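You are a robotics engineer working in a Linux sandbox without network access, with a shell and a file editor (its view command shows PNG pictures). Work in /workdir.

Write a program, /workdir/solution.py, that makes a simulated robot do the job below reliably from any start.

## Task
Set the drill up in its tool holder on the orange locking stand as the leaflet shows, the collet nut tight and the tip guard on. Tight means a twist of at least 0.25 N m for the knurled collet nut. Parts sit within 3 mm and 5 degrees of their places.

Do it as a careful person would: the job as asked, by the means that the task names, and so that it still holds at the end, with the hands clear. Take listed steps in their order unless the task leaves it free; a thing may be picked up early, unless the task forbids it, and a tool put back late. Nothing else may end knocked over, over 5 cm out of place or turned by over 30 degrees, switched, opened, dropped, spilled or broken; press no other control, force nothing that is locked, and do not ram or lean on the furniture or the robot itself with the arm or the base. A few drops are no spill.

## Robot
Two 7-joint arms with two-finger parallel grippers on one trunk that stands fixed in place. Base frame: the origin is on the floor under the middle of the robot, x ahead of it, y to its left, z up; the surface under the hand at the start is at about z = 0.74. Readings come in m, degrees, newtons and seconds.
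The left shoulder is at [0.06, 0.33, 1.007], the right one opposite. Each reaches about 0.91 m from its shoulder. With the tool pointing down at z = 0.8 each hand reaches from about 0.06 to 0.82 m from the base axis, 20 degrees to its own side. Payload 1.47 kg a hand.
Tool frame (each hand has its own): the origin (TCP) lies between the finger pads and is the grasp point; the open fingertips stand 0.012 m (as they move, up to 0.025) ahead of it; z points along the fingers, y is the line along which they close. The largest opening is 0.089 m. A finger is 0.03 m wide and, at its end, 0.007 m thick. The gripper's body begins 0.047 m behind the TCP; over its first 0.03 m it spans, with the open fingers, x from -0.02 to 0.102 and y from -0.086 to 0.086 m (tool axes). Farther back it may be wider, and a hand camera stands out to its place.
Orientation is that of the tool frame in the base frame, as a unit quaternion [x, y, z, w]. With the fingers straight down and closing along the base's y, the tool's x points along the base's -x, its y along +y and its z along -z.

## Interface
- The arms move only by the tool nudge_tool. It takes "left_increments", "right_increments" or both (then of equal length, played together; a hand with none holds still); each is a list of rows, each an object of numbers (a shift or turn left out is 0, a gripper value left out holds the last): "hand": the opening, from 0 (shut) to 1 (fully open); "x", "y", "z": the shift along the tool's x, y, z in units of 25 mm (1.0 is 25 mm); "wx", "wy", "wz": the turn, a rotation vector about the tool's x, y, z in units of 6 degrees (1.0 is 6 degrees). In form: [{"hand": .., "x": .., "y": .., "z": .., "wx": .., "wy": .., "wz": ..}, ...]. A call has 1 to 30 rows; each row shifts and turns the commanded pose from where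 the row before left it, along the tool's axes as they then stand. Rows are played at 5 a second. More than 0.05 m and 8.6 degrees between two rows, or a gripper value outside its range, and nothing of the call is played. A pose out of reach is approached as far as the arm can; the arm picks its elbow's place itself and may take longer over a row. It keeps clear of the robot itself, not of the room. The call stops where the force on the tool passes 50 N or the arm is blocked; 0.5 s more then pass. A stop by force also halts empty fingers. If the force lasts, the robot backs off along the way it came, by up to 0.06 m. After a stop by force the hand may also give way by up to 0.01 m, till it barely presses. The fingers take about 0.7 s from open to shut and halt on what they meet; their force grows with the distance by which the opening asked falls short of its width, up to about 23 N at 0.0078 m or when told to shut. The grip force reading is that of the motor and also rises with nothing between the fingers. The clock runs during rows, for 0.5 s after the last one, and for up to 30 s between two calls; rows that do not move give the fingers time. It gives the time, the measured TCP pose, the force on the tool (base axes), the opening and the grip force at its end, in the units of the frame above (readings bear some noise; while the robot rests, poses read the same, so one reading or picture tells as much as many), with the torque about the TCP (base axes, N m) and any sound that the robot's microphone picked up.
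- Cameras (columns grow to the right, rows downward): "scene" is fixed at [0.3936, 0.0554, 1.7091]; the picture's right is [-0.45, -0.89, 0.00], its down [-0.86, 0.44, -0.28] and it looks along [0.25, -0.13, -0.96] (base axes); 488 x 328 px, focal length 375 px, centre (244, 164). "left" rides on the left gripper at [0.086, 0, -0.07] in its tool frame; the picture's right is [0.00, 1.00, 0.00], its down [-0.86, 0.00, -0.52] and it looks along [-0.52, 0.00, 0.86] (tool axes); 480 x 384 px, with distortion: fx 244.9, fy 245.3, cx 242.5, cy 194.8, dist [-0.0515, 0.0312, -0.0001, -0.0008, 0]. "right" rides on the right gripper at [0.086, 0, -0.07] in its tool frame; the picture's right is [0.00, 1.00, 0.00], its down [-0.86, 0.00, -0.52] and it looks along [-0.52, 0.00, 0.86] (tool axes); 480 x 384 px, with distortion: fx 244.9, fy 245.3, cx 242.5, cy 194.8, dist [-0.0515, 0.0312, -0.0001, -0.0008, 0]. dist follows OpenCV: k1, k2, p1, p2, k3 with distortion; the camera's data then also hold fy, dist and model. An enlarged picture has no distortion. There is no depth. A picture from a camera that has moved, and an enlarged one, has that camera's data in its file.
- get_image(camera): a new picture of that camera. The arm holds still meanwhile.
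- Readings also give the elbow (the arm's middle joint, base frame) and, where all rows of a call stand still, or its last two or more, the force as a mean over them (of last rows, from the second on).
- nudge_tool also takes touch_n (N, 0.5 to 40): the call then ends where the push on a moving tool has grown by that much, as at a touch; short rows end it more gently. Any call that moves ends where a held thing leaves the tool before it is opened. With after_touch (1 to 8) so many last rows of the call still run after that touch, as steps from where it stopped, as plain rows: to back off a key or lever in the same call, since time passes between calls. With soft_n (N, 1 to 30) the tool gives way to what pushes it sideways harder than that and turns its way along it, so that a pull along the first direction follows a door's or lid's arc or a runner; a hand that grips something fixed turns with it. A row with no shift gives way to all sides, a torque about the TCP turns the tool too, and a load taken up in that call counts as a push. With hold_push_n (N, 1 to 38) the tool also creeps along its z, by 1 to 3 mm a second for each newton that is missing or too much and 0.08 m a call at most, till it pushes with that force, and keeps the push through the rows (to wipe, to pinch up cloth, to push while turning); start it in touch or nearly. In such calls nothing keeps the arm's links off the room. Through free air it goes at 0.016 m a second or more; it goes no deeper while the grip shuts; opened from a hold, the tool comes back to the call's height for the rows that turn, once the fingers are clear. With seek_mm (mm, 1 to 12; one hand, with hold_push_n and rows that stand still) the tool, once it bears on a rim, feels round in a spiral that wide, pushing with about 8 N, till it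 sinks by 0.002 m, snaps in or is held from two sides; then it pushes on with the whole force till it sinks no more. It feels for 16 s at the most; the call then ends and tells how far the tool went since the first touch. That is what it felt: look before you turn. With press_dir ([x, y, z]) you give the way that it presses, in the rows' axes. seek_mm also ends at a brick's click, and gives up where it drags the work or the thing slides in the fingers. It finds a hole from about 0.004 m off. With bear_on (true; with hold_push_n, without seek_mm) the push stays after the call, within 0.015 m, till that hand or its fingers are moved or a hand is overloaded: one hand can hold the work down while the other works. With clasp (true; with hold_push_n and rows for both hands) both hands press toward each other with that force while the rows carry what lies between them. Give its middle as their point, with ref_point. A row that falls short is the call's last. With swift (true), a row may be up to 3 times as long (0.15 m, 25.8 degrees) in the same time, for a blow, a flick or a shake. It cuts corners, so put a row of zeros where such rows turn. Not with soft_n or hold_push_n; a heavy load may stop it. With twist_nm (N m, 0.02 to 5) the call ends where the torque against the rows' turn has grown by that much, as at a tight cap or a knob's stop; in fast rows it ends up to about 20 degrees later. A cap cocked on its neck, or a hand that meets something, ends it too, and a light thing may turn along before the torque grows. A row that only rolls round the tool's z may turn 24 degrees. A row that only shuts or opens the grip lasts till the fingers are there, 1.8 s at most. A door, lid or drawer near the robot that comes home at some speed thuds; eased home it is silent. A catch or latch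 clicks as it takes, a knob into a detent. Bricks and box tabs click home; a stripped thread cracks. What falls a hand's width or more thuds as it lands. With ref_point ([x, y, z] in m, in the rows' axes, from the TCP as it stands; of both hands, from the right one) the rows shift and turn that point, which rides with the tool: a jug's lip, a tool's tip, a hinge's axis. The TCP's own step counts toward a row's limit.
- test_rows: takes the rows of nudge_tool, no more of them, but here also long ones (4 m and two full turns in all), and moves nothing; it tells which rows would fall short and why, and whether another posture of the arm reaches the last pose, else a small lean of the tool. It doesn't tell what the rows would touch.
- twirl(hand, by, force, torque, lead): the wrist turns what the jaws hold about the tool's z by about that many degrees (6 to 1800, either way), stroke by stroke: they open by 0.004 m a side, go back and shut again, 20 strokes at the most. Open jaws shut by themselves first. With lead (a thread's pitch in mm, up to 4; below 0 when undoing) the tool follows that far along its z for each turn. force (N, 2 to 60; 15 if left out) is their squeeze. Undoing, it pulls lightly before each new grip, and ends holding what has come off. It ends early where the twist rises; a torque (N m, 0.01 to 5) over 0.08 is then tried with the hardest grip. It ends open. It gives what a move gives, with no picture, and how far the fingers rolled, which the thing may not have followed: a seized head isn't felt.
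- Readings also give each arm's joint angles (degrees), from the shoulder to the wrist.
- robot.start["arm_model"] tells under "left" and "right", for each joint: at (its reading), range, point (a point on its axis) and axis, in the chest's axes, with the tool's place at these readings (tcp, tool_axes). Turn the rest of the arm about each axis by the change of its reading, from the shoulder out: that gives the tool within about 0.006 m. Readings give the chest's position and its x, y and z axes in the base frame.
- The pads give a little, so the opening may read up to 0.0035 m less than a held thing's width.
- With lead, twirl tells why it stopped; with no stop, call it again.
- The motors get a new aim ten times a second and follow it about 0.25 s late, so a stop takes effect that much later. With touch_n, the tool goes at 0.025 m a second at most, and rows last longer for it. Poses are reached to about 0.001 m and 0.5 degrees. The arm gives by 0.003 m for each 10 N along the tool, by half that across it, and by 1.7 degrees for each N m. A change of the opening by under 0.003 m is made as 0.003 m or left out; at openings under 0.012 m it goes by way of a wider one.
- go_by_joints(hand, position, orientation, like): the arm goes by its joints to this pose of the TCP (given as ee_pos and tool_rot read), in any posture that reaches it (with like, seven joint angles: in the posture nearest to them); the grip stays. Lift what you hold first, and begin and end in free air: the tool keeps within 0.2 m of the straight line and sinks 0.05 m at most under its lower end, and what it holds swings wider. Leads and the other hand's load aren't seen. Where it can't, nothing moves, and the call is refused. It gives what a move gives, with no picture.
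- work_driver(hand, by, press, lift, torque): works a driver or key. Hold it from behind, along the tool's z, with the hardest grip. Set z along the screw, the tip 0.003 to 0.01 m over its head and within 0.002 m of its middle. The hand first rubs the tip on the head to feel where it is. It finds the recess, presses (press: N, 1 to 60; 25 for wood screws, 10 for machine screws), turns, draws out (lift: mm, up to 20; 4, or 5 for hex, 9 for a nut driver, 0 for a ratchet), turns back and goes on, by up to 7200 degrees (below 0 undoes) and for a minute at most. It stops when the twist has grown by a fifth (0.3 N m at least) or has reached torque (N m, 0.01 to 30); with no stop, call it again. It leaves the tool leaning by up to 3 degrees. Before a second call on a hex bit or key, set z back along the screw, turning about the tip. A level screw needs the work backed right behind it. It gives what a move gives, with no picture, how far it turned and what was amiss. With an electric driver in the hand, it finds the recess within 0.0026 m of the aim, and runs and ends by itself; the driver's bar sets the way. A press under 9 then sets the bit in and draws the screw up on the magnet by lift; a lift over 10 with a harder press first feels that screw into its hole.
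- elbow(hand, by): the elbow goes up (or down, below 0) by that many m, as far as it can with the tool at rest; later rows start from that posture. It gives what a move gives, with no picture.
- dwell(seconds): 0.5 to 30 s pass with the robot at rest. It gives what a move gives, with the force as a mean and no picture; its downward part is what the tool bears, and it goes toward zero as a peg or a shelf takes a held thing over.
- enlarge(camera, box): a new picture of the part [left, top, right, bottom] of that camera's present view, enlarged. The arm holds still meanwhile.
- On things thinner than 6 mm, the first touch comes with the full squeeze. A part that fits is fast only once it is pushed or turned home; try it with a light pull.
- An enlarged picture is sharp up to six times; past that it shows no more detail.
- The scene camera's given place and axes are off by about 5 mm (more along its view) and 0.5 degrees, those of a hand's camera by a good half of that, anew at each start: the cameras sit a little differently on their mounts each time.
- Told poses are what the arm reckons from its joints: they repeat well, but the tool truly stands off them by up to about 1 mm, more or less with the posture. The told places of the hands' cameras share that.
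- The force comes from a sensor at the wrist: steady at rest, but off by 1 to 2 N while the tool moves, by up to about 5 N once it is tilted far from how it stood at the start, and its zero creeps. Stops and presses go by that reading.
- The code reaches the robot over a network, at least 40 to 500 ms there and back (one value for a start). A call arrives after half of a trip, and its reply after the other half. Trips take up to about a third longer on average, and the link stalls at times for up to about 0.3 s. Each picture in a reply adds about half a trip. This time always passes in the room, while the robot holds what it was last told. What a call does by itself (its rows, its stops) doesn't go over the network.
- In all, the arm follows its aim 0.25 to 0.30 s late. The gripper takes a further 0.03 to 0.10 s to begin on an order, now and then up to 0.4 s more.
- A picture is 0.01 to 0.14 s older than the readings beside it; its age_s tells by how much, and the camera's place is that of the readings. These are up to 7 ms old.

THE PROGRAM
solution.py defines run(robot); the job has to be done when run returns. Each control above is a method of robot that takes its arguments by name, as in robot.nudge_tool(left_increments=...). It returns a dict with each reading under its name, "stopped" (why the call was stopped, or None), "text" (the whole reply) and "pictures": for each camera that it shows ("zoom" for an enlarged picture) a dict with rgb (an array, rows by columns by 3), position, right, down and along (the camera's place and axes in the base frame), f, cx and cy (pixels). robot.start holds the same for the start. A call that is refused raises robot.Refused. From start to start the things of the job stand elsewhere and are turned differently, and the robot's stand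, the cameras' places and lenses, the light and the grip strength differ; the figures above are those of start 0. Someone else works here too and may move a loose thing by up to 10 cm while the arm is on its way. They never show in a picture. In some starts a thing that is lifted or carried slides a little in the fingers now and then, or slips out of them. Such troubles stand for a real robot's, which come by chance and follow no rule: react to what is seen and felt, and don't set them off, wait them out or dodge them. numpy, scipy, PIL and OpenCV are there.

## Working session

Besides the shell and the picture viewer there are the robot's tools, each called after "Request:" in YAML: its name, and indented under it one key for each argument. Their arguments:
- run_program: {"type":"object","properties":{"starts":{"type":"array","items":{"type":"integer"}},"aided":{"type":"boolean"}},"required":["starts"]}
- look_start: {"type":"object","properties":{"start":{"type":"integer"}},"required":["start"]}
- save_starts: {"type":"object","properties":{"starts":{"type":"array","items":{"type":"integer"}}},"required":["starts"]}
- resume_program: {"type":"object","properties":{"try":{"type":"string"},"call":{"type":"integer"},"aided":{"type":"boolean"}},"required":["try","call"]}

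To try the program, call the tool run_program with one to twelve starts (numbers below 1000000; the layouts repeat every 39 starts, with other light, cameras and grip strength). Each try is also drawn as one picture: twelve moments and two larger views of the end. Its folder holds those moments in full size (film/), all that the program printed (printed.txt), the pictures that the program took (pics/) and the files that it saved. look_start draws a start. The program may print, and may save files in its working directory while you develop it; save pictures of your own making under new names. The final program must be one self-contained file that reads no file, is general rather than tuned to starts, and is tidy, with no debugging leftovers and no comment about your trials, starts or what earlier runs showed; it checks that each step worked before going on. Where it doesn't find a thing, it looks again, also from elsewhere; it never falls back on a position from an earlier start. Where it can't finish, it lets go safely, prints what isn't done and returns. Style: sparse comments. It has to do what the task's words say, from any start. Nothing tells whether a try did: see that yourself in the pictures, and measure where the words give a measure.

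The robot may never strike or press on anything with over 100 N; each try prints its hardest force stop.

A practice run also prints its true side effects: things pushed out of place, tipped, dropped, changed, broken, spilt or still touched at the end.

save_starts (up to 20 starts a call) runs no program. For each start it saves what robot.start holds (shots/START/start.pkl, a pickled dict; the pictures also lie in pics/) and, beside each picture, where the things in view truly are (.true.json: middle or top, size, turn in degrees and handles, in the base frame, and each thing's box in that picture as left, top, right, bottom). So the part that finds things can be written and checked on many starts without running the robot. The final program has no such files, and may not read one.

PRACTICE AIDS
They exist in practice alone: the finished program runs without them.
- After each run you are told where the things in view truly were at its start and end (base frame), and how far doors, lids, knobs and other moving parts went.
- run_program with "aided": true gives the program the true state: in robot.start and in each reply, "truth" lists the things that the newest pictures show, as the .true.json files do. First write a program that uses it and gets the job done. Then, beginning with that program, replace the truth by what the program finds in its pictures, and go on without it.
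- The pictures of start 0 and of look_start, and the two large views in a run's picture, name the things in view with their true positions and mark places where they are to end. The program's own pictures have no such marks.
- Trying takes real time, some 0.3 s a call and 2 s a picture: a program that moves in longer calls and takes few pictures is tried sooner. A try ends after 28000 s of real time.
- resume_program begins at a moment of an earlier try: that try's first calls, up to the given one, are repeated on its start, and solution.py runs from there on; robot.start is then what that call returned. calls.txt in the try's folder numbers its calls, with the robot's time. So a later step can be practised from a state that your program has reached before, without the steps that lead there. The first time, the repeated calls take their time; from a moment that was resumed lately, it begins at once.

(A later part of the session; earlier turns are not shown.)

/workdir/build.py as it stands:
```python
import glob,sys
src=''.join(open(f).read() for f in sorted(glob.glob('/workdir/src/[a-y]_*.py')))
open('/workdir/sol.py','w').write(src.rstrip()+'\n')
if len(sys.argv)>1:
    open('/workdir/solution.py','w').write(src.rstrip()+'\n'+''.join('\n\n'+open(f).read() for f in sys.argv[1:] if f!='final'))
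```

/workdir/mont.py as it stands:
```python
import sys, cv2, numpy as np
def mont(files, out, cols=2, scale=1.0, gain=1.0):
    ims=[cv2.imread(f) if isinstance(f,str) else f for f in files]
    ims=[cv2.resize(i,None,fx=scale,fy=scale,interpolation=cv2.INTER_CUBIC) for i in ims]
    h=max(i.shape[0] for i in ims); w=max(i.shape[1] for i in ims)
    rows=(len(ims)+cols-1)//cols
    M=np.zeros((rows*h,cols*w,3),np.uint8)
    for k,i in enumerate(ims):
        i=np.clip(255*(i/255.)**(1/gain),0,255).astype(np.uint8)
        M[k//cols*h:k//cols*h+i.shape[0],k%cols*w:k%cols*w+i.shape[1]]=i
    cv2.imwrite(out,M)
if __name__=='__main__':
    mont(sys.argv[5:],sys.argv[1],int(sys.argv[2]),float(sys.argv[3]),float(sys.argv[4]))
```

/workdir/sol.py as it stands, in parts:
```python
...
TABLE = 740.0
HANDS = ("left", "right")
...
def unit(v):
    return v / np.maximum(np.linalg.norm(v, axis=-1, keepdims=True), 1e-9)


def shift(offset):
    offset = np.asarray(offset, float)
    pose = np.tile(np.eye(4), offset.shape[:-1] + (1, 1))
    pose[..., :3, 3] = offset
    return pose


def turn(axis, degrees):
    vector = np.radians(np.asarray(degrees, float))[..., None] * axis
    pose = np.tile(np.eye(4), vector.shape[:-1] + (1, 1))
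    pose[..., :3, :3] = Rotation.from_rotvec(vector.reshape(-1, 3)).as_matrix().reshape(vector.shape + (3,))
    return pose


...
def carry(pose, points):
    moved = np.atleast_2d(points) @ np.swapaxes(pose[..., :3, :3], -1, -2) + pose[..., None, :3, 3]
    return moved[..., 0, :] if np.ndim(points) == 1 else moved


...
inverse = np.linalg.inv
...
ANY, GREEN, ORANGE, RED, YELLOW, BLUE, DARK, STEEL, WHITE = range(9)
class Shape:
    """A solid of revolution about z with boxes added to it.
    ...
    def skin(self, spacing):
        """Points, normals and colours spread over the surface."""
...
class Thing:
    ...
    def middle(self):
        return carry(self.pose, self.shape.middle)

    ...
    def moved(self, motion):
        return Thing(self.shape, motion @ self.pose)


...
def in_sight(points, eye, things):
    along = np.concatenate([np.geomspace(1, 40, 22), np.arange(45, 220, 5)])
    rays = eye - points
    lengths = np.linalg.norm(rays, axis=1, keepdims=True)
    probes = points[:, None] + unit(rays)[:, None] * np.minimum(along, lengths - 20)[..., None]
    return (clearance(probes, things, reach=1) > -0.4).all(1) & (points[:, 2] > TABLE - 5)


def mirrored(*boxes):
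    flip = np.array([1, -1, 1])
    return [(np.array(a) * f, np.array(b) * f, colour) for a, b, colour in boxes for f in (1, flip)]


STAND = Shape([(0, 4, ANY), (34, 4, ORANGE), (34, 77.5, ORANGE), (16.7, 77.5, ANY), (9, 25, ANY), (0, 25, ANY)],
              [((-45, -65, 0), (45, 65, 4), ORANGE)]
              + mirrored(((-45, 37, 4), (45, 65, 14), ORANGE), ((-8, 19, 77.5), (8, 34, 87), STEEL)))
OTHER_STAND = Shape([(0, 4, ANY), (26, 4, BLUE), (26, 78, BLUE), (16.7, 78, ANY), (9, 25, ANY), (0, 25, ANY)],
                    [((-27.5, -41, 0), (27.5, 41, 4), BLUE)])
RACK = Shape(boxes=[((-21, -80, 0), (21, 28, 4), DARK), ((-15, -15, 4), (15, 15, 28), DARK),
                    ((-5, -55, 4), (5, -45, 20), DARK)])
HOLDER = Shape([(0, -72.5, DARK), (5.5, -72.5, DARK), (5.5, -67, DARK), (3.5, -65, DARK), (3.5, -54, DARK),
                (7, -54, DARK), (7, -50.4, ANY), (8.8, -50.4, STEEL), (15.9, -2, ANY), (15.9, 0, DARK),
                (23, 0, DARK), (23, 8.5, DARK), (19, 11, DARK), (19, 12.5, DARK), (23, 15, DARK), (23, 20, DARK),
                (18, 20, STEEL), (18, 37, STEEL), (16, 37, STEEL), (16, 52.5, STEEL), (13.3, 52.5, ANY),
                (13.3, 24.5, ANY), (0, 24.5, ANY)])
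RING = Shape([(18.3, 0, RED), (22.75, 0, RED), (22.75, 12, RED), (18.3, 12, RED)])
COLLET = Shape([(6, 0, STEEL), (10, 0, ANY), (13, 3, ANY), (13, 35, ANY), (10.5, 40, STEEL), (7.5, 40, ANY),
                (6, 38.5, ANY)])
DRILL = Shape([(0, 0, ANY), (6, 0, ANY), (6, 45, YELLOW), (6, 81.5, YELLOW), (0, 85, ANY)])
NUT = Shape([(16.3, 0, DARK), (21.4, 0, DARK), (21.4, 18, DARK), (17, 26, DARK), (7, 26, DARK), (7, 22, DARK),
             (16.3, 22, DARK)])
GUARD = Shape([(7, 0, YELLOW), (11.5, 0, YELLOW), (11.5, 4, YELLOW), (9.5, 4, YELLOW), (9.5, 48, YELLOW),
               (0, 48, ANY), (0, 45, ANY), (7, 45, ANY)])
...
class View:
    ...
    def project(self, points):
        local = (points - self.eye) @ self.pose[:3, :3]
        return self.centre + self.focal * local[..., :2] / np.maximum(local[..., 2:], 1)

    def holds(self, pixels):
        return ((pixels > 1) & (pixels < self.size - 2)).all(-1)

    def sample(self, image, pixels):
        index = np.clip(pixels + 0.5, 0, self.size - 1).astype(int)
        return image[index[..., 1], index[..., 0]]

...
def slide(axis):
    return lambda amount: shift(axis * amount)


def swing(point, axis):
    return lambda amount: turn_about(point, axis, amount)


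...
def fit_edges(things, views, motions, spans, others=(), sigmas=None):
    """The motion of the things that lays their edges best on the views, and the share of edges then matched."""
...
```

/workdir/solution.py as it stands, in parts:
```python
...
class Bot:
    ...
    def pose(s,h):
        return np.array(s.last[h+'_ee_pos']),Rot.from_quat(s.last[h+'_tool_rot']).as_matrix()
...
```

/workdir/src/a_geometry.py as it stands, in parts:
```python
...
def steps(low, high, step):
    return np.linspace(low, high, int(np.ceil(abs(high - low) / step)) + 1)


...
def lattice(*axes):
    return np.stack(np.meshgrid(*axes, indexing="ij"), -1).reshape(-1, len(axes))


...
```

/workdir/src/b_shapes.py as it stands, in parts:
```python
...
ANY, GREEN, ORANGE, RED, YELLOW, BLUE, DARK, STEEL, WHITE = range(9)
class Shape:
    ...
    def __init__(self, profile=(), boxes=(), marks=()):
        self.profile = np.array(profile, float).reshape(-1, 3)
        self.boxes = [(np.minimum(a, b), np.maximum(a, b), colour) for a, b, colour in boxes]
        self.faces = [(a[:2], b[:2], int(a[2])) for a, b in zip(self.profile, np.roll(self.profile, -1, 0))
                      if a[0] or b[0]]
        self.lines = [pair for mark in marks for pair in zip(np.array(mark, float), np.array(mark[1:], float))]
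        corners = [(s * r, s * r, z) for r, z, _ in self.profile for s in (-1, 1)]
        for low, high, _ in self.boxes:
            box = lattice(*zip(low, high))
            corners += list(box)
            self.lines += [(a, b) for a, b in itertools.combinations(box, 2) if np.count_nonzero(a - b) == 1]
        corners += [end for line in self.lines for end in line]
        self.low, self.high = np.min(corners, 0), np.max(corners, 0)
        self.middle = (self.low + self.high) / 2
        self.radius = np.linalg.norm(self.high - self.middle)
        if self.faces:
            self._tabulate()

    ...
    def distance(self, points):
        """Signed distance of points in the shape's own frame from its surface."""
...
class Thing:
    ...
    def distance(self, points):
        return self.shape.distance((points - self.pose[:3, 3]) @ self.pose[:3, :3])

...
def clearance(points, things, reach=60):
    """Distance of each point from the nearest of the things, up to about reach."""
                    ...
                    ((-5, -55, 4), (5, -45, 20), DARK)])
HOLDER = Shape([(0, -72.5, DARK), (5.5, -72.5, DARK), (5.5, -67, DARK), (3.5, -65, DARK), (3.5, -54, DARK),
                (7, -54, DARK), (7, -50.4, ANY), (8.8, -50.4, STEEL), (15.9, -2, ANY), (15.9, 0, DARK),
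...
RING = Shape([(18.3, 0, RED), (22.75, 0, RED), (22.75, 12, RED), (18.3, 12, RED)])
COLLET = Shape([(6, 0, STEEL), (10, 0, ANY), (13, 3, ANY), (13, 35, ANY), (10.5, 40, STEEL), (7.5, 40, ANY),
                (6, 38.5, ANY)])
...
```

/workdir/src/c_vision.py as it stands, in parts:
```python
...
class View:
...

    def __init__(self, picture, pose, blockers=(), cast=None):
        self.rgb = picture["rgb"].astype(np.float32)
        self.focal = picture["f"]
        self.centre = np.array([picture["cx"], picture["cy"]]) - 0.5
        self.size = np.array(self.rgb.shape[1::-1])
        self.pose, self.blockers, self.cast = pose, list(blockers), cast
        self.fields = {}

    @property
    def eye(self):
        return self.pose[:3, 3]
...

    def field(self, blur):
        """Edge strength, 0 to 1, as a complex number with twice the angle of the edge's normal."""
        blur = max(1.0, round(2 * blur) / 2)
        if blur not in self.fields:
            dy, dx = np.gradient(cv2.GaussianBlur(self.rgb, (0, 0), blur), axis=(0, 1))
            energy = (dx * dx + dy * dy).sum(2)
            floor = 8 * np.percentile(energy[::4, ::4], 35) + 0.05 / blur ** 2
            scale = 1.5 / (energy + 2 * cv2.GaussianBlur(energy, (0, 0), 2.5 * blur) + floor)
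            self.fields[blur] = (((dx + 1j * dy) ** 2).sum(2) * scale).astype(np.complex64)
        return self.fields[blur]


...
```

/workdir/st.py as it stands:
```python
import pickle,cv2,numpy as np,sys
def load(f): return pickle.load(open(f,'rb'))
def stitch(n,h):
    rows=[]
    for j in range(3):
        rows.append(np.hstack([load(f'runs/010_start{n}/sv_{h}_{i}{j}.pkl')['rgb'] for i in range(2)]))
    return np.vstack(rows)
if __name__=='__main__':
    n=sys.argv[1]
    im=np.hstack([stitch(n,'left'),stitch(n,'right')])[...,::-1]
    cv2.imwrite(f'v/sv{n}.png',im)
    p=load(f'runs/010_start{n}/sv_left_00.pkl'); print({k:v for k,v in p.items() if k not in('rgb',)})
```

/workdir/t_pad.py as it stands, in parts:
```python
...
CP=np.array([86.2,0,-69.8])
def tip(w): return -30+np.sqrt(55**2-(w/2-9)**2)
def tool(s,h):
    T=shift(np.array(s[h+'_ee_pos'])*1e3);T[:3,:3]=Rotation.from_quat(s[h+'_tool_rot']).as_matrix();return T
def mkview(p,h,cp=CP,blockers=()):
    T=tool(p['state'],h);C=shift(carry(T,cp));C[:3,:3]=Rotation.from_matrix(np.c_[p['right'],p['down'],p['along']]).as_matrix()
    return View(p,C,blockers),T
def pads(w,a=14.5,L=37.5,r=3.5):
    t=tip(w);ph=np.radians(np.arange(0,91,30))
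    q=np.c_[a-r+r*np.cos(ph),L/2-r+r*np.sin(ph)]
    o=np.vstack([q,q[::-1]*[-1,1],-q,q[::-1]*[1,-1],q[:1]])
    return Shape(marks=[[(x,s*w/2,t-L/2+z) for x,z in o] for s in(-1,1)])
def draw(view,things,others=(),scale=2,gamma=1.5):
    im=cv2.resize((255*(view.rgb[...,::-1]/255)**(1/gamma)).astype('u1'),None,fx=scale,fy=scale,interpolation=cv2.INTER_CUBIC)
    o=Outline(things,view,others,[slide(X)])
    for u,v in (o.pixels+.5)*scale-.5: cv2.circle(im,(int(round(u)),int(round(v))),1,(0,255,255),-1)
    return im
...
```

```bash
cd /workdir
cat > t_col.py <<'EOF'
from t_pad import *
import json,glob,pickle
from mont import mont
SH={'holder':HOLDER,'ring':RING,'collet':COLLET,'bit':DRILL,'guard':GUARD,'nut':NUT}
def truth(n):
    t=json.load(open(glob.glob(f'shots/{n}/pics/*scene*.true.json')[0]));out={}
    for x in t['things']:
        k=x['name'].split()[-1];c=np.array(x['centre'])*1e3
        if k=='holder': out[k]=Thing(HOLDER,shift([c[0],c[1],761.5])@turn(Z,x['yaw'])@turn(Y,90)@turn(Z,90)@shift([0,0,10]))
        elif k in SH: out[k]=Thing(SH[k],shift([c[0],c[1],744 if k=='bit' else 740]))
    d=out['bit'].pose[:3,3]*[1,1,0]+[0,0,740]
    out['rack']=Thing(RACK,shift(d));out['stand']=Thing(STAND,shift(d+[-60,175,0]));out['blue']=Thing(OTHER_STAND,shift(d+[-60,350,0]))
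    return out
def fingers(w):
    t=tip(w)
    return Shape(boxes=mirrored(((-15.5,w/2,t-39),(15.5,w/2+7,t),DARK),((-8.5,w/2,t-46),(8.5,w/2+13.5,t-9),DARK),((-15,w/2,t-60),(15,w/2+17,t-40),DARK)))
def calviews(n,h):
    ps=[st.load(f'runs/010_start{n}/sv_{h}_{i}{j}.pkl') for i in range(2) for j in range(3)]
    T=tool(ps[0]['state'],h);vs=[mkview(p,h)[0] for p in ps]
    mo=[slide(T[:3,i]) for i in range(3)]
    M,q=fit_edges([Thing(pads(88.8,14.65,37.5,3),T)],vs,mo,[9,9,9])
    cp=CP-(inverse(T)@M@T)[:3,3]
    return [mkview(p,h,cp,[Thing(fingers(88.8),T)])[0] for p in ps]
NS=(0,1,2,3,4,5,6,7,9,10,11,12)
if __name__=='__main__':
  rec=[]
  for n in NS:
    tr=truth(n)
    for h in HANDS:
        vs=calviews(n,h)
        L=[np.log(cv2.GaussianBlur(v.rgb,(0,0),1)+3) for v in vs]
        F=[np.dstack([l[...,0]-l[...,1],l[...,2]-l[...,1],l.mean(2)]) for l in L]
        al=np.vstack([f[::4,::4].reshape(-1,3) for f in F]);g=al[(al[:,0]<-.1)&(al[:,1]<.03)]
        cast=np.median(g[:,:2],0);line=f'{n} {h} cast {cast} '
        for v,f in zip(vs,F):
            m=np.linalg.norm(f[...,:2]-cast,axis=2)<.05;f-=np.r_[cast,np.median(f[m][:,2])]
        for k,th in tr.items():
            oth=[t for kk,t in tr.items() if kk!=k]
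            mo=[slide(X),slide(Y)]+([swing(th.middle,Z)] if k=='holder' else [])
            M,q=fit_edges([th],vs,mo,[8,8,3][:len(mo)],oth)
            if q==0: continue
            t2=th.moved(M);line+=f'| {k} {t2.middle[0]-th.middle[0]:.1f},{t2.middle[1]-th.middle[1]:.1f} {q:.2f}'
            P,N,C=th.shape.skin(3);P=carry(t2.pose,P);N=N@t2.pose[:3,:3].T
            for v,f in zip(vs,F):
                ok=v.holds(v.project(P))&((N*unit(v.eye-P)).sum(1)>.4)
                ok[ok]=in_sight(P[ok],v.eye,[t2,*oth,*v.blockers])
                rec+=[(k,c,*x) for c,x in zip(C[ok],v.sample(f,v.project(P[ok])))]
        for f in F: rec+=[('all',0,*x) for x in f[::16,::16].reshape(-1,3)]
        print(line)
  pickle.dump(rec,open('v/col.pkl','wb'))
EOF
time python3 t_col.py; python3 - <<'EOF'
import pickle,numpy as np,collections
np.set_printoptions(precision=2,suppress=True,linewidth=170)
d=collections.defaultdict(list)
for k,c,*x in pickle.load(open('/workdir/v/col.pkl','rb')): d[k,c].append(x)
for k in sorted(d): print(k,len(d[k]),*np.percentile(d[k],[5,25,50,75,95],axis=0).T)
EOF
```

```text
0 left cast [-0.22 -0.15] | holder 1.4,1.0 0.36| ring 0.0,0.1 0.78| guard 0.7,1.4 0.62| nut 0.1,1.1 0.72| rack -1.6,0.5 0.59| stand -0.0,0.4 0.57| blue -0.1,-5.1 0.69
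0 right cast [-0.18 -0.17] | holder 0.2,-1.3 0.31| collet -0.3,0.2 0.57| bit -0.8,-0.9 0.48| guard 0.6,-0.8 0.64| nut -0.3,-0.3 0.59| rack -2.4,-0.8 0.42| stand 0.0,-1.3 0.57
1 left cast [-0.22 -0.19] | holder -0.8,-0.5 0.31| ring -3.2,-1.4 0.75| collet -3.5,-0.4 0.58| guard -2.6,-0.7 0.56| nut -2.7,-0.1 0.68| rack -5.1,2.1 0.48| stand -3.2,-0.6 0.57| blue -2.9,-6.2 0.67
1 right cast [-0.2  -0.15] | bit -0.2,1.0 0.58| guard -0.5,-0.4 0.60| nut -1.0,0.1 0.76| rack -1.3,1.1 0.46| stand -1.2,0.3 0.68
2 left cast [-0.21 -0.13] | holder -1.5,2.0 0.34| ring 0.3,0.7 0.69| collet -1.0,0.7 0.53| stand -0.7,0.1 0.51| blue -0.4,-4.9 0.57
2 right cast [-0.14 -0.15] | holder 2.1,-0.7 0.29| bit 1.8,-0.3 0.57| guard 2.2,-1.0 0.55| nut 2.2,-0.2 0.55| rack 0.8,1.3 0.42| stand 2.1,-0.8 0.57| blue 2.3,-6.9 0.56
3 left cast [-0.19 -0.15] | holder -0.2,0.8 0.32| ring -0.3,-2.2 0.72| collet 0.3,-0.9 0.47| guard -0.3,-0.5 0.56| rack -2.3,0.8 0.57| stand -0.6,-1.5 0.56| blue -0.4,-7.0 0.65
3 right cast [-0.17 -0.17] | holder -0.1,0.9 0.44| bit -0.1,0.1 0.56| guard 0.2,-0.5 0.59| nut 0.1,1.3 0.64| rack -0.9,0.4 0.42| stand -0.4,-0.6 0.69
4 left cast [-0.14 -0.27] | holder 2.8,-0.2 0.32| ring 8.6,2.4 0.16| collet 1.7,0.2 0.52| stand 2.0,-0.5 0.58| blue 1.3,-5.3 0.62
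4 right cast [-0.19 -0.22] | ring 0.7,-4.6 0.76| collet 0.2,-4.6 0.56| bit -0.5,-2.9 0.57| guard -0.4,-3.2 0.63| nut 0.1,-3.1 0.70| rack -1.6,-1.6 0.45| stand -0.2,-4.1 0.59| blue -0.3,-9.6 0.57
5 left cast [-0.16 -0.17] | holder -1.9,0.2 0.43| ring -1.4,-0.0 0.72| collet -0.4,0.0 0.53| guard -1.1,1.7 0.57| stand -1.5,0.7 0.54| blue -1.5,-4.9 0.64
5 right cast [-0.15 -0.2 ] | holder -0.7,-0.9 0.33| bit -0.9,1.1 0.60| guard -0.0,1.1 0.62| nut -0.2,2.0 0.71| rack -2.4,0.7 0.42| stand -0.2,1.1 0.66
6 left cast [-0.12 -0.2 ] | holder -0.2,0.2 0.29| ring -1.8,-0.7 0.66| collet -2.6,-0.8 0.46| guard -2.3,0.2 0.60| nut -2.1,-0.9 0.57| rack -3.8,0.8 0.52| stand -2.3,-1.1 0.53| blue -1.9,-6.1 0.61
6 right cast [-0.19 -0.17] | ring 4.2,-2.9 0.78| collet 2.8,-2.0 0.55| bit 2.1,-1.6 0.58| guard 2.9,-1.7 0.67| nut 2.9,-2.1 0.70| rack 1.4,-1.6 0.41| stand 2.8,-2.3 0.68
7 left cast [-0.25 -0.15] | holder 3.3,2.8 0.39| ring 0.2,1.5 0.72| collet 6.5,4.2 0.22| guard 1.7,4.0 0.59| nut 1.1,1.1 0.63| rack 1.8,4.2 0.45| stand 1.7,1.7 0.58| blue 0.7,-3.7 0.63
7 right cast [-0.3  -0.12] | holder 0.1,0.4 0.31| collet -0.1,0.7 0.56| bit 0.0,0.5 0.56| guard -1.5,-0.1 0.63| rack -1.4,0.4 0.46| stand -0.1,-0.2 0.61
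9 left cast [-0.21 -0.18] | holder -0.2,-1.5 0.34| ring -1.9,3.9 0.07| guard 1.9,0.3 0.62| stand 1.5,-1.4 0.68| blue 1.2,-6.1 0.63
9 right cast [-0.23 -0.14] | ring 2.2,-1.6 0.71| collet 2.3,0.4 0.39| bit 1.6,0.2 0.40| guard 1.6,-0.5 0.66| nut 2.4,0.2 0.57| rack 0.6,1.4 0.38| stand 1.2,-0.3 0.62| blue 0.8,-6.3 0.62
10 left cast [-0.2  -0.16] | holder 3.1,-2.3 0.31| ring 1.0,-0.6 0.80| collet 0.0,-0.2 0.59| nut 1.6,-0.3 0.72| stand 2.0,-0.3 0.67| blue 1.1,-5.1 0.65
10 right cast [-0.19 -0.17] | holder 1.3,0.1 0.30| bit -0.2,1.8 0.46| guard -0.7,1.6 0.61| nut 0.5,2.1 0.58| rack -1.5,3.2 0.40| stand 0.1,1.6 0.63| blue 0.1,-4.3 0.64
11 left cast [-0.19 -0.18] | holder 0.1,0.9 0.31| ring -0.2,0.0 0.48| guard 0.6,0.4 0.58| stand 0.0,-0.4 0.57| blue -0.5,-5.3 0.63
11 right cast [-0.22 -0.17] | ring 1.4,-2.4 0.69| collet 1.5,-0.9 0.60| bit 1.1,-1.5 0.58| guard 2.0,-1.9 0.66| nut 1.5,-1.3 0.70| rack 0.2,0.2 0.47| stand 1.0,-2.2 0.59| blue 0.9,-8.9 0.63
12 left cast [-0.16 -0.15] | holder 1.3,-1.2 0.39| ring 0.9,-0.8 0.69| collet 2.3,-2.3 0.59| guard 0.4,-1.2 0.64| nut 1.9,-2.6 0.72| rack -0.4,-0.5 0.58| stand 1.0,-2.1 0.56| blue 1.7,-7.4 0.65
12 right cast [-0.2  -0.14] | ring -2.0,-0.2 0.71| bit -0.8,0.6 0.51| guard -1.5,0.4 0.63| rack -1.8,1.0 0.39| stand -1.6,-0.2 0.63
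('all', 0) 103680 [-0.02 -0.    0.01  0.19  0.32] [-0.04 -0.01  0.01  0.06  0.14] [-1.64 -0.2  -0.02  0.05  0.78]
('bit', np.int64(4)) 288 [0.24 0.42 0.46 0.48 0.5 ] [-1.15 -1.02 -0.92 -0.74 -0.09] [-0.79 -0.4  -0.23 -0.07  0.36]
('blue', np.int64(0)) 572 [-0.35 -0.2  -0.02  0.08  0.21] [0.24 0.4  0.61 0.8  1.01] [-2.91 -2.73 -2.57 -2.04 -0.88]
('blue', np.int64(5)) 5363 [-0.42 -0.33 -0.29 -0.25 -0.18] [0.6  0.65 0.67 0.69 0.72] [-0.93 -0.44 -0.29 -0.17 -0.09]
('collet', np.int64(0)) 856 [-0.04  0.03  0.11  0.21  0.35] [-0.06  0.01  0.06  0.12  0.18] [-1.08 -0.32 -0.11  0.03  0.35]
('collet', np.int64(7)) 300 [0.19 0.22 0.22 0.23 0.25] [0.1  0.12 0.13 0.15 0.17] [-0.44 -0.07  0.1   0.23  0.38]
('guard', np.int64(0)) 50 [0.35 0.4  0.42 0.49 0.57] [-1.62 -1.48 -1.38 -1.25 -0.92] [-0.65 -0.56 -0.5  -0.05  0.28]
('guard', np.int64(4)) 1192 [0.34 0.39 0.41 0.42 0.53] [-1.53 -1.34 -1.17 -0.97 -0.49] [-0.91 -0.5   0.01  0.14  0.3 ]
('holder', np.int64(0)) 639 [0.14 0.21 0.23 0.24 0.37] [0.02 0.12 0.14 0.16 0.19] [-1.17 -0.34 -0.07  0.15  0.48]
('holder', np.int64(6)) 3105 [0.02 0.2  0.25 0.29 0.62] [-0.11  0.01  0.06  0.1   0.16] [-2.03 -1.51 -1.22 -0.98 -0.41]
('holder', np.int64(7)) 5175 [0.06 0.2  0.23 0.24 0.52] [-0.01  0.09  0.13  0.15  0.19] [-0.54 -0.11  0.16  0.35  0.67]
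('nut', np.int64(6)) 2912 [0.02 0.16 0.24 0.27 0.34] [-0.12 -0.02  0.05  0.09  0.14] [-1.79 -1.39 -1.17 -1.04 -0.88]
('rack', np.int64(6)) 6715 [0.16 0.19 0.21 0.22 0.25] [0.08 0.16 0.18 0.19 0.21] [-1.63 -1.1  -0.91 -0.82 -0.71]
('ring', np.int64(3)) 1969 [0.15 1.14 1.36 1.46 1.54] [-0.    0.1   0.22  0.25  0.29] [-1.52 -1.12 -0.39 -0.31 -0.21]
('stand', np.int64(0)) 2236 [0.25 1.19 1.39 1.58 1.75] [-0.8  -0.51 -0.25 -0.03  0.14] [-2.56 -2.26 -1.86 -1.23  0.03]
('stand', np.int64(2)) 22316 [0.76 0.98 1.04 1.09 1.19] [-0.75 -0.49 -0.39 -0.29 -0.09] [-1.27 -0.63 -0.38 -0.23 -0.07]
('stand', np.int64(7)) 1404 [0.22 0.23 0.26 0.49 1.02] [-0.37  0.01  0.13  0.15  0.16] [-0.65 -0.14  0.13  0.24  0.46]
real	0m39.678s
user	0m41.744s
sys	0m0.564s
```

```bash
cd /workdir && python3 - <<'EOF'
import pickle,cv2,numpy as np,json,glob
from mont import mont
ims=[]
for n in range(20):
    s=pickle.load(open(f'shots/{n}/start.pkl','rb'));p=s['pictures']['scene']
    x=np.arange(1.2,.2,-.003)[:,None];y=np.arange(.75,-.75,-.003)[None,:]
    d=np.stack(np.broadcast_arrays(x,y,.74),-1)-p['position'];z=d@p['along']
    im=cv2.remap(np.ascontiguousarray(p['rgb'][...,::-1]),(p['cx']+p['f']*(d@p['right'])/z-.5).astype('f'),(p['cy']+p['f']*(d@p['down'])/z-.5).astype('f'),cv2.INTER_LINEAR)
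    cv2.putText(im,str(n),(5,20),0,.7,(0,255,255),2)
    for k in (1.0,.8,.6,.4): cv2.line(im,(0,int((1.2-k)/.003)),(12,int((1.2-k)/.003)),(0,255,255))
    ims.append(im)
    for f in glob.glob(f'shots/{n}/pics/*.true.json'):
        for t in json.load(open(f))['things']:
            if not any(k in t['name'] for k in('holder','ring','collet','bit','guard')): print(n,t)
mont(ims,'v/scenes.png',4,1,1.4)
print({k:v for k,v in p.items() if k!='rgb'}); print([k for k in s])
print({k:v for k,v in s['pictures']['left'].items() if k!='rgb'})
EOF
```

```text
4 {'name': 'leaflet', 'centre': [0.831, -0.04, 0.873], 'size': [0.42, 0.193, 0.265], 'yaw': -91.0, 'tilt': 0, 'foot_top_z': [0.74, 1.005], 'box': [102, 0, 300, 111]}
4 {'name': 'leaflet', 'centre': [0.831, -0.04, 0.873], 'size': [0.42, 0.193, 0.265], 'yaw': -91.0, 'tilt': 0, 'foot_top_z': [0.74, 1.005], 'box': [170, 263, 400, 391]}
4 {'name': 'leaflet', 'centre': [0.831, -0.04, 0.873], 'size': [0.42, 0.193, 0.265], 'yaw': -91.0, 'tilt': 0, 'foot_top_z': [0.74, 1.005], 'box': [59, 262, 237, 353]}
{'position': array([ 0.3799, -0.0854,  1.6988]), 'right': array([ 0.1225, -0.9925,  0.    ]), 'down': array([-0.9721, -0.12  , -0.2014]), 'along': array([ 0.1999,  0.0247, -0.9795]), 'f': 394.1, 'cx': 244.0, 'cy': 164.0, 'age_s': 0.035}
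['stopped', 'text', 'clock', 'left_ee_pos', 'left_tool_rot', 'left_contact_force', 'left_wrist_torque', 'left_grip_width', 'left_grip_force', 'left_joint angles', 'left_elbow', 'right_ee_pos', 'right_tool_rot', 'right_contact_force', 'right_wrist_torque', 'right_grip_width', 'right_grip_force', 'right_joint angles', 'right_elbow', 'chest position', 'chest axes', 'pictures', 'arm_model']
{'position': array([0.2835, 0.1278, 1.19  ]), 'right': array([1.8e-03, 1.0e+00, 7.0e-04]), 'down': array([ 0.856 , -0.0018,  0.517 ]), 'along': array([ 5.17e-01, -4.00e-04, -8.56e-01]), 'f': 244.9, 'cx': 242.5, 'cy': 194.8, 'fy': 245.3, 'dist': array([-0.0515,  0.0312, -0.0001, -0.0008,  0.    ]), 'model': 'radial', 'age_s': 0.024}
```

View /workdir/v/scenes.png

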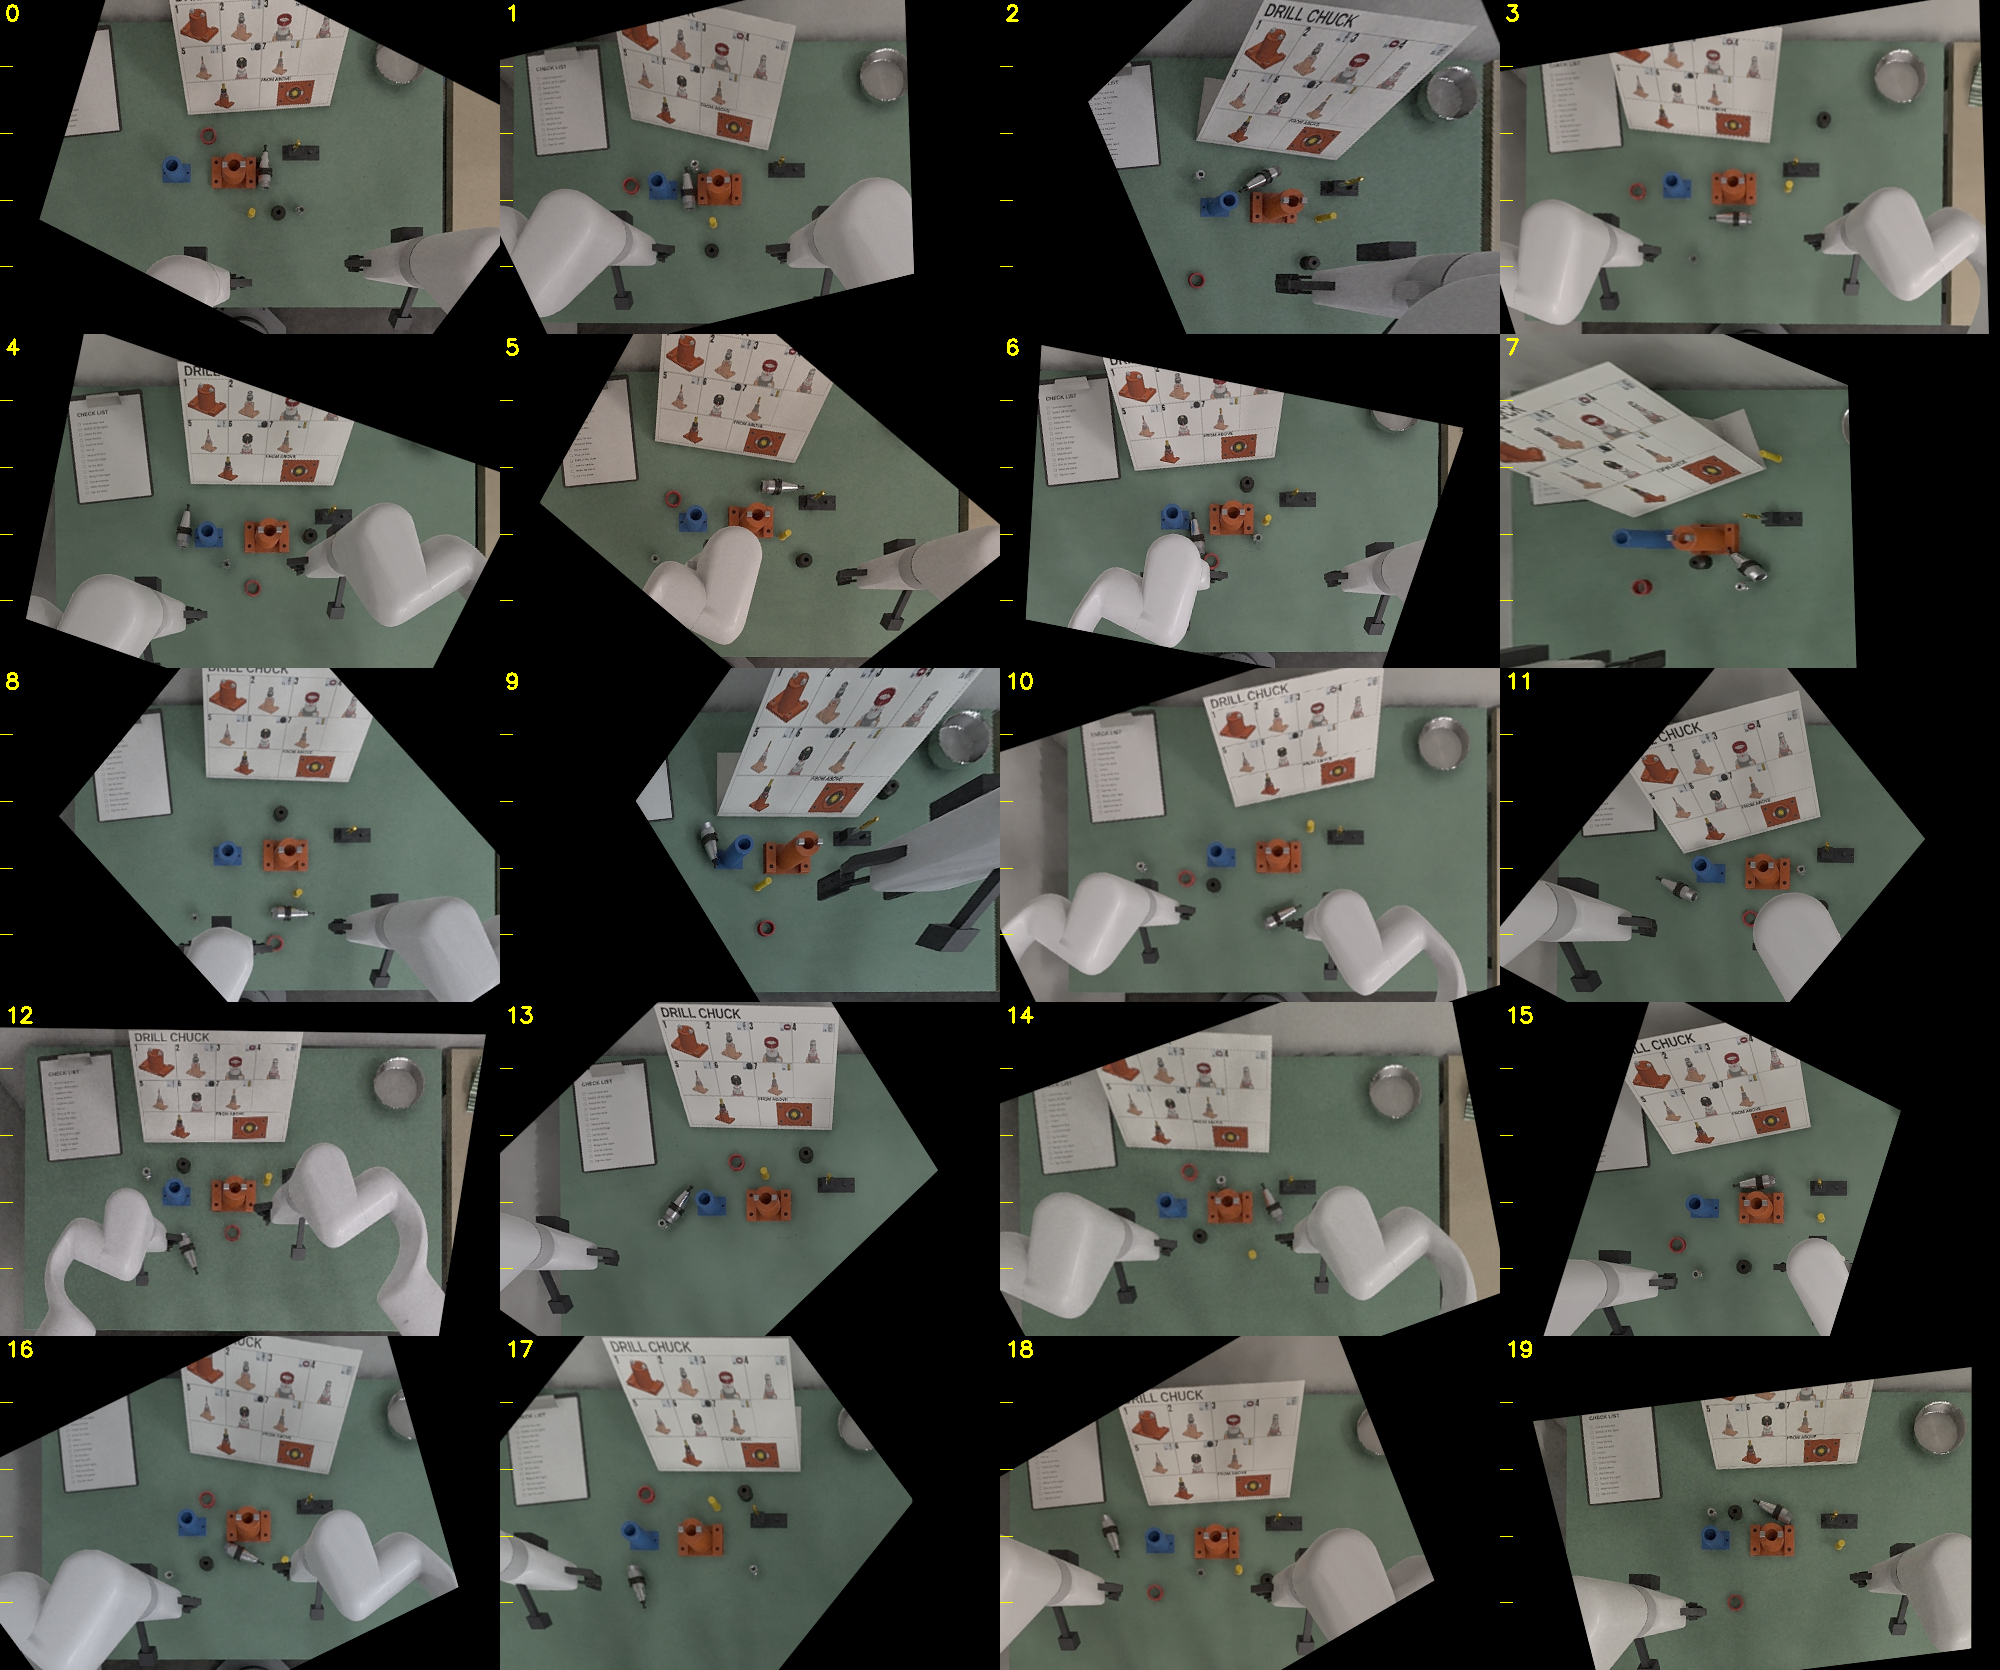

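```bash
cd /workdir && python3 - <<'EOF'
import re
s=open('src/b_shapes.py').read()
s=s.replace("""        for low, high, _ in self.boxes:
            box = lattice(*zip(low, high))
            corners += list(box)
            self.lines += [(a, b) for a, b in itertools.combinations(box, 2) if np.count_nonzero(a - b) == 1]
""","""        for low, high, colour in self.boxes:
            box = lattice(*zip(low, high))
            corners += list(box)
            if colour != ANY:
                self.lines += [(a, b) for a, b in itertools.combinations(box, 2) if np.count_nonzero(a - b) == 1]
""")
s=s.replace("""COLLET = Shape([(6, 0, STEEL), (10, 0, ANY), (13, 3, ANY), (13, 35, ANY), (10.5, 40, STEEL), (7.5, 40, ANY),""","""COLLET = Shape([(6, 0, STEEL), (10, 0, ANY), (13, 3, STEEL), (13, 35, STEEL), (10.5, 40, STEEL), (7.5, 40, ANY),""")
s=s.replace("""HOLDER = Shape(""","""LEAFLET = Shape(boxes=[((0, -210, 0), (0.5, 210, 297), WHITE), ((0.5, -209, 0), (175, 209, 296), ANY)])
HOLDER = Shape(""")
open('src/b_shapes.py','w').write(s)
s=open('src/c_vision.py').read()
s=s.replace("""        self.fields = {}
""","""        self.fields = {}
        logs = np.log(cv2.GaussianBlur(self.rgb, (0, 0), 1) + 3)
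        self.tint, self.light = logs[..., ::2] - logs[..., 1:2], logs.mean(2)
""").replace("blockers=(), cast=None):","blockers=()):").replace("self.pose, self.blockers, self.cast = pose, list(blockers), cast","self.pose, self.blockers = pose, list(blockers)")
s=s.replace("""    def field(self, blur):""","""    def classify(self, table_tint):
        \"\"\"Marks the pixels of each colour, judged against the table top.\"\"\"
        red, blue = np.moveaxis(self.tint - table_tint, 2, 0)
        green = np.hypot(red, blue) < 0.08
        light = self.light - np.median(self.light[green] if green.mean() > 0.01 else self.light)
        grey = (red > 0.09) & (red < 0.55) & (blue > -0.05) & (blue < 0.35)
        self.colours = np.stack([
            np.zeros_like(green), green,
            (red > 0.7) & (blue < -0.05),
            (red > 0.8) & (blue > -0.05),
            (red > 0.2) & (red < 0.7) & (blue < -0.45),
            (red < 0) & (blue > 0.35),
            (light < -0.6) & (red > 0) & (red < 0.65) & (abs(blue - 0.1) < 0.3),
            grey & (light > -0.6),
            grey & (light > 0.2)], -1)

    def shows(self, points, colours):
        \"\"\"Which points lie in the picture, and which of those have the colour given for them.\"\"\"
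        pixels = self.project(points)
        index = np.clip(pixels + 0.5, 0, self.size - 1).astype(int)
        inside = self.holds(pixels)
        return inside, inside & self.colours[index[..., 1], index[..., 0], colours]

    def field(self, blur):""")
s+='''def table_tint(views):
    tints = np.vstack([view.tint[::4, ::4].reshape(-1, 2) for view in views])
    return np.median(tints[(tints[:, 0] < -0.08) & (tints[:, 1] < 0.03) & (tints[:, 1] > -0.5)], 0)


def painted(shape):
    points, normals, colours = shape.skin(shape.radius / 9)
    return points[colours != ANY], normals[colours != ANY], colours[colours != ANY]


def colour_match(thing, views, others):
    """The share of the thing's visible surface that has its colour, and the share of it that is in view."""
    points, normals, colours = painted(thing.shape)
    points, normals = carry(thing.pose, points), normals @ thing.pose[:3, :3].T
    eye = views[0].eye
    facing = np.maximum(np.sum(normals * unit(eye - points), 1), 0) * in_sight(points, eye, [thing])
    clear = facing * in_sight(points, eye, [*others, *views[0].blockers])
    inside, right = np.any([view.shows(points, colours) for view in views], 0)
    return clear @ right / max(clear @ inside, 1e-6), clear @ inside / max(facing.sum(), 1e-6)


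def colour_peaks(shape, rests, views, region):
    """Poses on the table, best first, at which the shape's colours show and its surroundings differ."""
    step = np.clip(shape.radius / 9, 3, 10)
    points, normals, colours = painted(shape)
    main, eye = np.bincount(colours).argmax(), views[0].eye
    grid = lattice(steps(*region[0], step), steps(*region[1], step), [0])
    hits = np.zeros(len(grid), bool)
    for view in views:
        reach = (shape.radius + 20) * view.focal / (eye[2] - TABLE)
        apart = ndimage.distance_transform_edt(~ndimage.binary_erosion(view.colours[..., main]))
        pixels = view.project(grid + (TABLE + 15) * Z)
        hits |= view.sample(apart, pixels) + np.abs(pixels - np.clip(pixels, 0, view.size)).sum(1) < reach
    grid, peaks = grid[hits], []
    for rest in rests if len(grid) else ():
        skin, facing = carry(rest, points), normals @ rest[:3, :3].T
        upper = np.flatnonzero((facing[:, 2] > -0.2) & in_sight(skin + facing, skin + 500 * Z, [Thing(shape, rest)]))
        upper = upper[::1 + len(upper) // 60]
        halo = skin[upper] + 7 * unit((skin[upper] - carry(rest, shape.middle)) * [1, 1, 0])
        halo = halo[Thing(shape, rest).distance(halo) > 3]
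        halo[:, 2] = np.minimum(halo[:, 2], TABLE + 10)
        spots = grid[:, None] + skin[upper]
        weights = np.maximum(np.sum(facing[upper] * unit(eye - spots), -1), 0)
        inside, right = np.any([view.shows(spots, colours[upper]) for view in views], 0)
        scores = (weights * right).sum(1) / ((weights * inside).sum(1) + 0.1 * weights.sum(1) + 1e-6)
        good = np.flatnonzero(scores > 0.2)
        around, same = np.any([view.shows(grid[good, None] + halo, main) for view in views], 0)
        scores = scores[good] - same.sum(1) / (around.sum(1) + 1)
        peaks += [(scores[i], shift(grid[good[i]]) @ rest) for i in np.argsort(-scores)[:400]]
    return [pose for _, pose in sorted(peaks, key=lambda peak: -peak[0])]


def table_motions(thing):
    round_and_upright = abs(thing.pose[2, 2]) > 0.99 and not thing.shape.boxes
    return [slide(X), slide(Y)] + ([] if round_and_upright else [swing(thing.middle, Z)])


def refine(thing, views, others, span):
    """The thing moved along the table to where the views show it, and how sure that is."""
    motions = table_motions(thing)
    spans = [span, span, np.degrees(span / thing.shape.radius) + 2][:len(motions)]
    motion, edges = fit_edges([thing], views, motions, spans, others)
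    thing = thing.moved(motion)
    colour, visible = colour_match(thing, views, others)
    return thing, max(edges, 0) * min(1.0, colour / 0.6) * min(1.0, visible / 0.6) ** 0.5


def search(shape, rests, views, others, region, tries=5):
    """The likeliest place of a shape in one camera's views, and how sure that is."""
    best, tried = (None, 0.0), []
    inner = shape.skin(shape.radius / 5)[0]
    for pose in colour_peaks(shape, rests, views, region):
        thing, points = Thing(shape, pose), carry(pose, inner)
        if any(np.linalg.norm(points - old, axis=1).mean() < shape.radius / 3 for old in tried):
            continue
        if clearance(points, others).min() < -10 or not in_sight(points, views[0].eye, others).any():
            continue
        tried.append(points)
        best = max(best, refine(thing, views, others, max(5, shape.radius / 10)), key=lambda found: found[1])
        if len(tried) == tries:
            break
    return best


'''
open('src/c_vision.py','w').write(s)
EOF
python3 build.py
cat > t_search.py <<'EOF'
from t_col import *
import time
UP=[shift(TABLE*Z)]
def yawed(T,n,span=360): return [turn(Z,a)@T for a in np.arange(n)*span/n]
KINDS=[('leaflet',LEAFLET,[turn(Z,a)@UP[0]@turn(Y,27) for a in range(-45,46,4)]),('stand',STAND,yawed(UP[0],12,180)),('blue',OTHER_STAND,yawed(UP[0],6,180)),('rack',RACK,yawed(UP[0],24)),
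 ('holder',HOLDER,yawed(shift(761.5*Z)@turn(Y,90),36)),('bit',DRILL,[shift(744*Z)]),('nut',NUT,UP),('ring',RING,UP),('guard',GUARD,UP),('collet',COLLET,UP)]
for n in map(int,sys.argv[1:]):
    tr=truth(n);V={h:calviews(n,h) for h in HANDS};known=[]
    for h in HANDS:
        t=table_tint(V[h])
        for v in V[h]: v.classify(t)
    line=f'{n}'
    for k,sh,rests in KINDS:
        t0=time.time()
        r=[search(sh,rests,V[h],known,((280,950),(-560,560))) for h in HANDS]
        th,q=max(r,key=lambda x:x[1]);known.append(th)
        line+=f'\n  {k:8s} %.1fs '%(time.time()-t0)
        for t,q in r:
            if t is None: line+=' | none';continue
            line+=f' | {q:.2f} '+(str((t.middle-tr[k].middle)[:2]) if k in tr else str(t.pose[:2,3]))+' %.1f'%np.degrees(np.arctan2(*(t.pose[1::-1,2] if k=='holder' else t.pose[1::-1,0])))
    print(line)
    ims=[np.vstack([np.hstack([draw(V[h][i*3+j],known,scale=1) for i in range(2)]) for j in range(3)]) for h in HANDS]
    cv2.imwrite(f'v/det{n}.png',np.hstack(ims)[:1000])
EOF
(python3 t_search.py 0 > v/o1.txt 2>&1 & python3 t_search.py 7 > v/o2.txt 2>&1; wait); cat v/o1.txt v/o2.txt
```

```text
0
  leaflet  13.7s  | 0.03 [907.49 196.03] -48.6 | 0.04 [331.23 -96.98] -14.3
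  stand    4.1s  | 0.07 [ 16.64 -80.46] 22.1 | 0.08 [ 8.11 88.74] 156.7
  blue     2.0s  | 0.68 [-0.08 -5.04] -0.1 | none
  rack     21.3s  | 0.18 [-473.49  230.14] -171.3 | 0.42 [-2.43 -0.8 ] -0.5
  holder   17.9s  | 0.10 [204.72 455.47] -169.2 | 0.30 [ 0.94 -1.23] 178.5
  bit      0.3s  | none | 0.36 [-9.06 -4.54] 0.0
  nut      3.4s  | 0.25 [227.7  210.56] 0.0 | 0.26 [166.87 -35.47] 0.0
  ring     1.3s  | 0.78 [0.05 0.1 ] 0.0 | none
  guard    1.5s  | none | 0.15 [ 191.36 -116.14] 0.0
  collet   4.1s  | 0.21 [300.38 317.55] 0.0 | 0.16 [-290.03  123.77] 0.0
7
  leaflet  17.8s  | 0.08 [625.87  55.69] -7.1 | 0.14 [703.14 142.05] 19.2
  stand    4.7s  | 0.08 [27.09 42.62] 125.3 | 0.13 [25.69 26.48] 105.3
  blue     1.6s  | 0.63 [ 0.66 -3.68] 0.4 | none
  rack     20.8s  | 0.26 [ 3.81 19.25] 4.1 | 0.45 [-1.37  0.51] 0.1
  holder   21.1s  | 0.15 [217.17 443.62] -63.8 | 0.31 [0.05 0.33] -129.4
  bit      1.1s  | 0.28 [157.77  21.47] 0.0 | 0.52 [0.44 1.71] 0.0
  nut      3.8s  | 0.64 [1.13 1.05] 0.0 | 0.37 [ 128.1  -221.87] 0.0
  ring     1.1s  | 0.72 [0.22 1.48] 0.0 | none
  guard    1.9s  | 0.48 [1.72 3.91] 0.0 | 0.63 [-1.54 -0.09] 0.0
  collet   4.3s  | 0.18 [ 44.26 -24.55] 0.0 | 0.32 [ 432.45 -427.19] 0.0
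```

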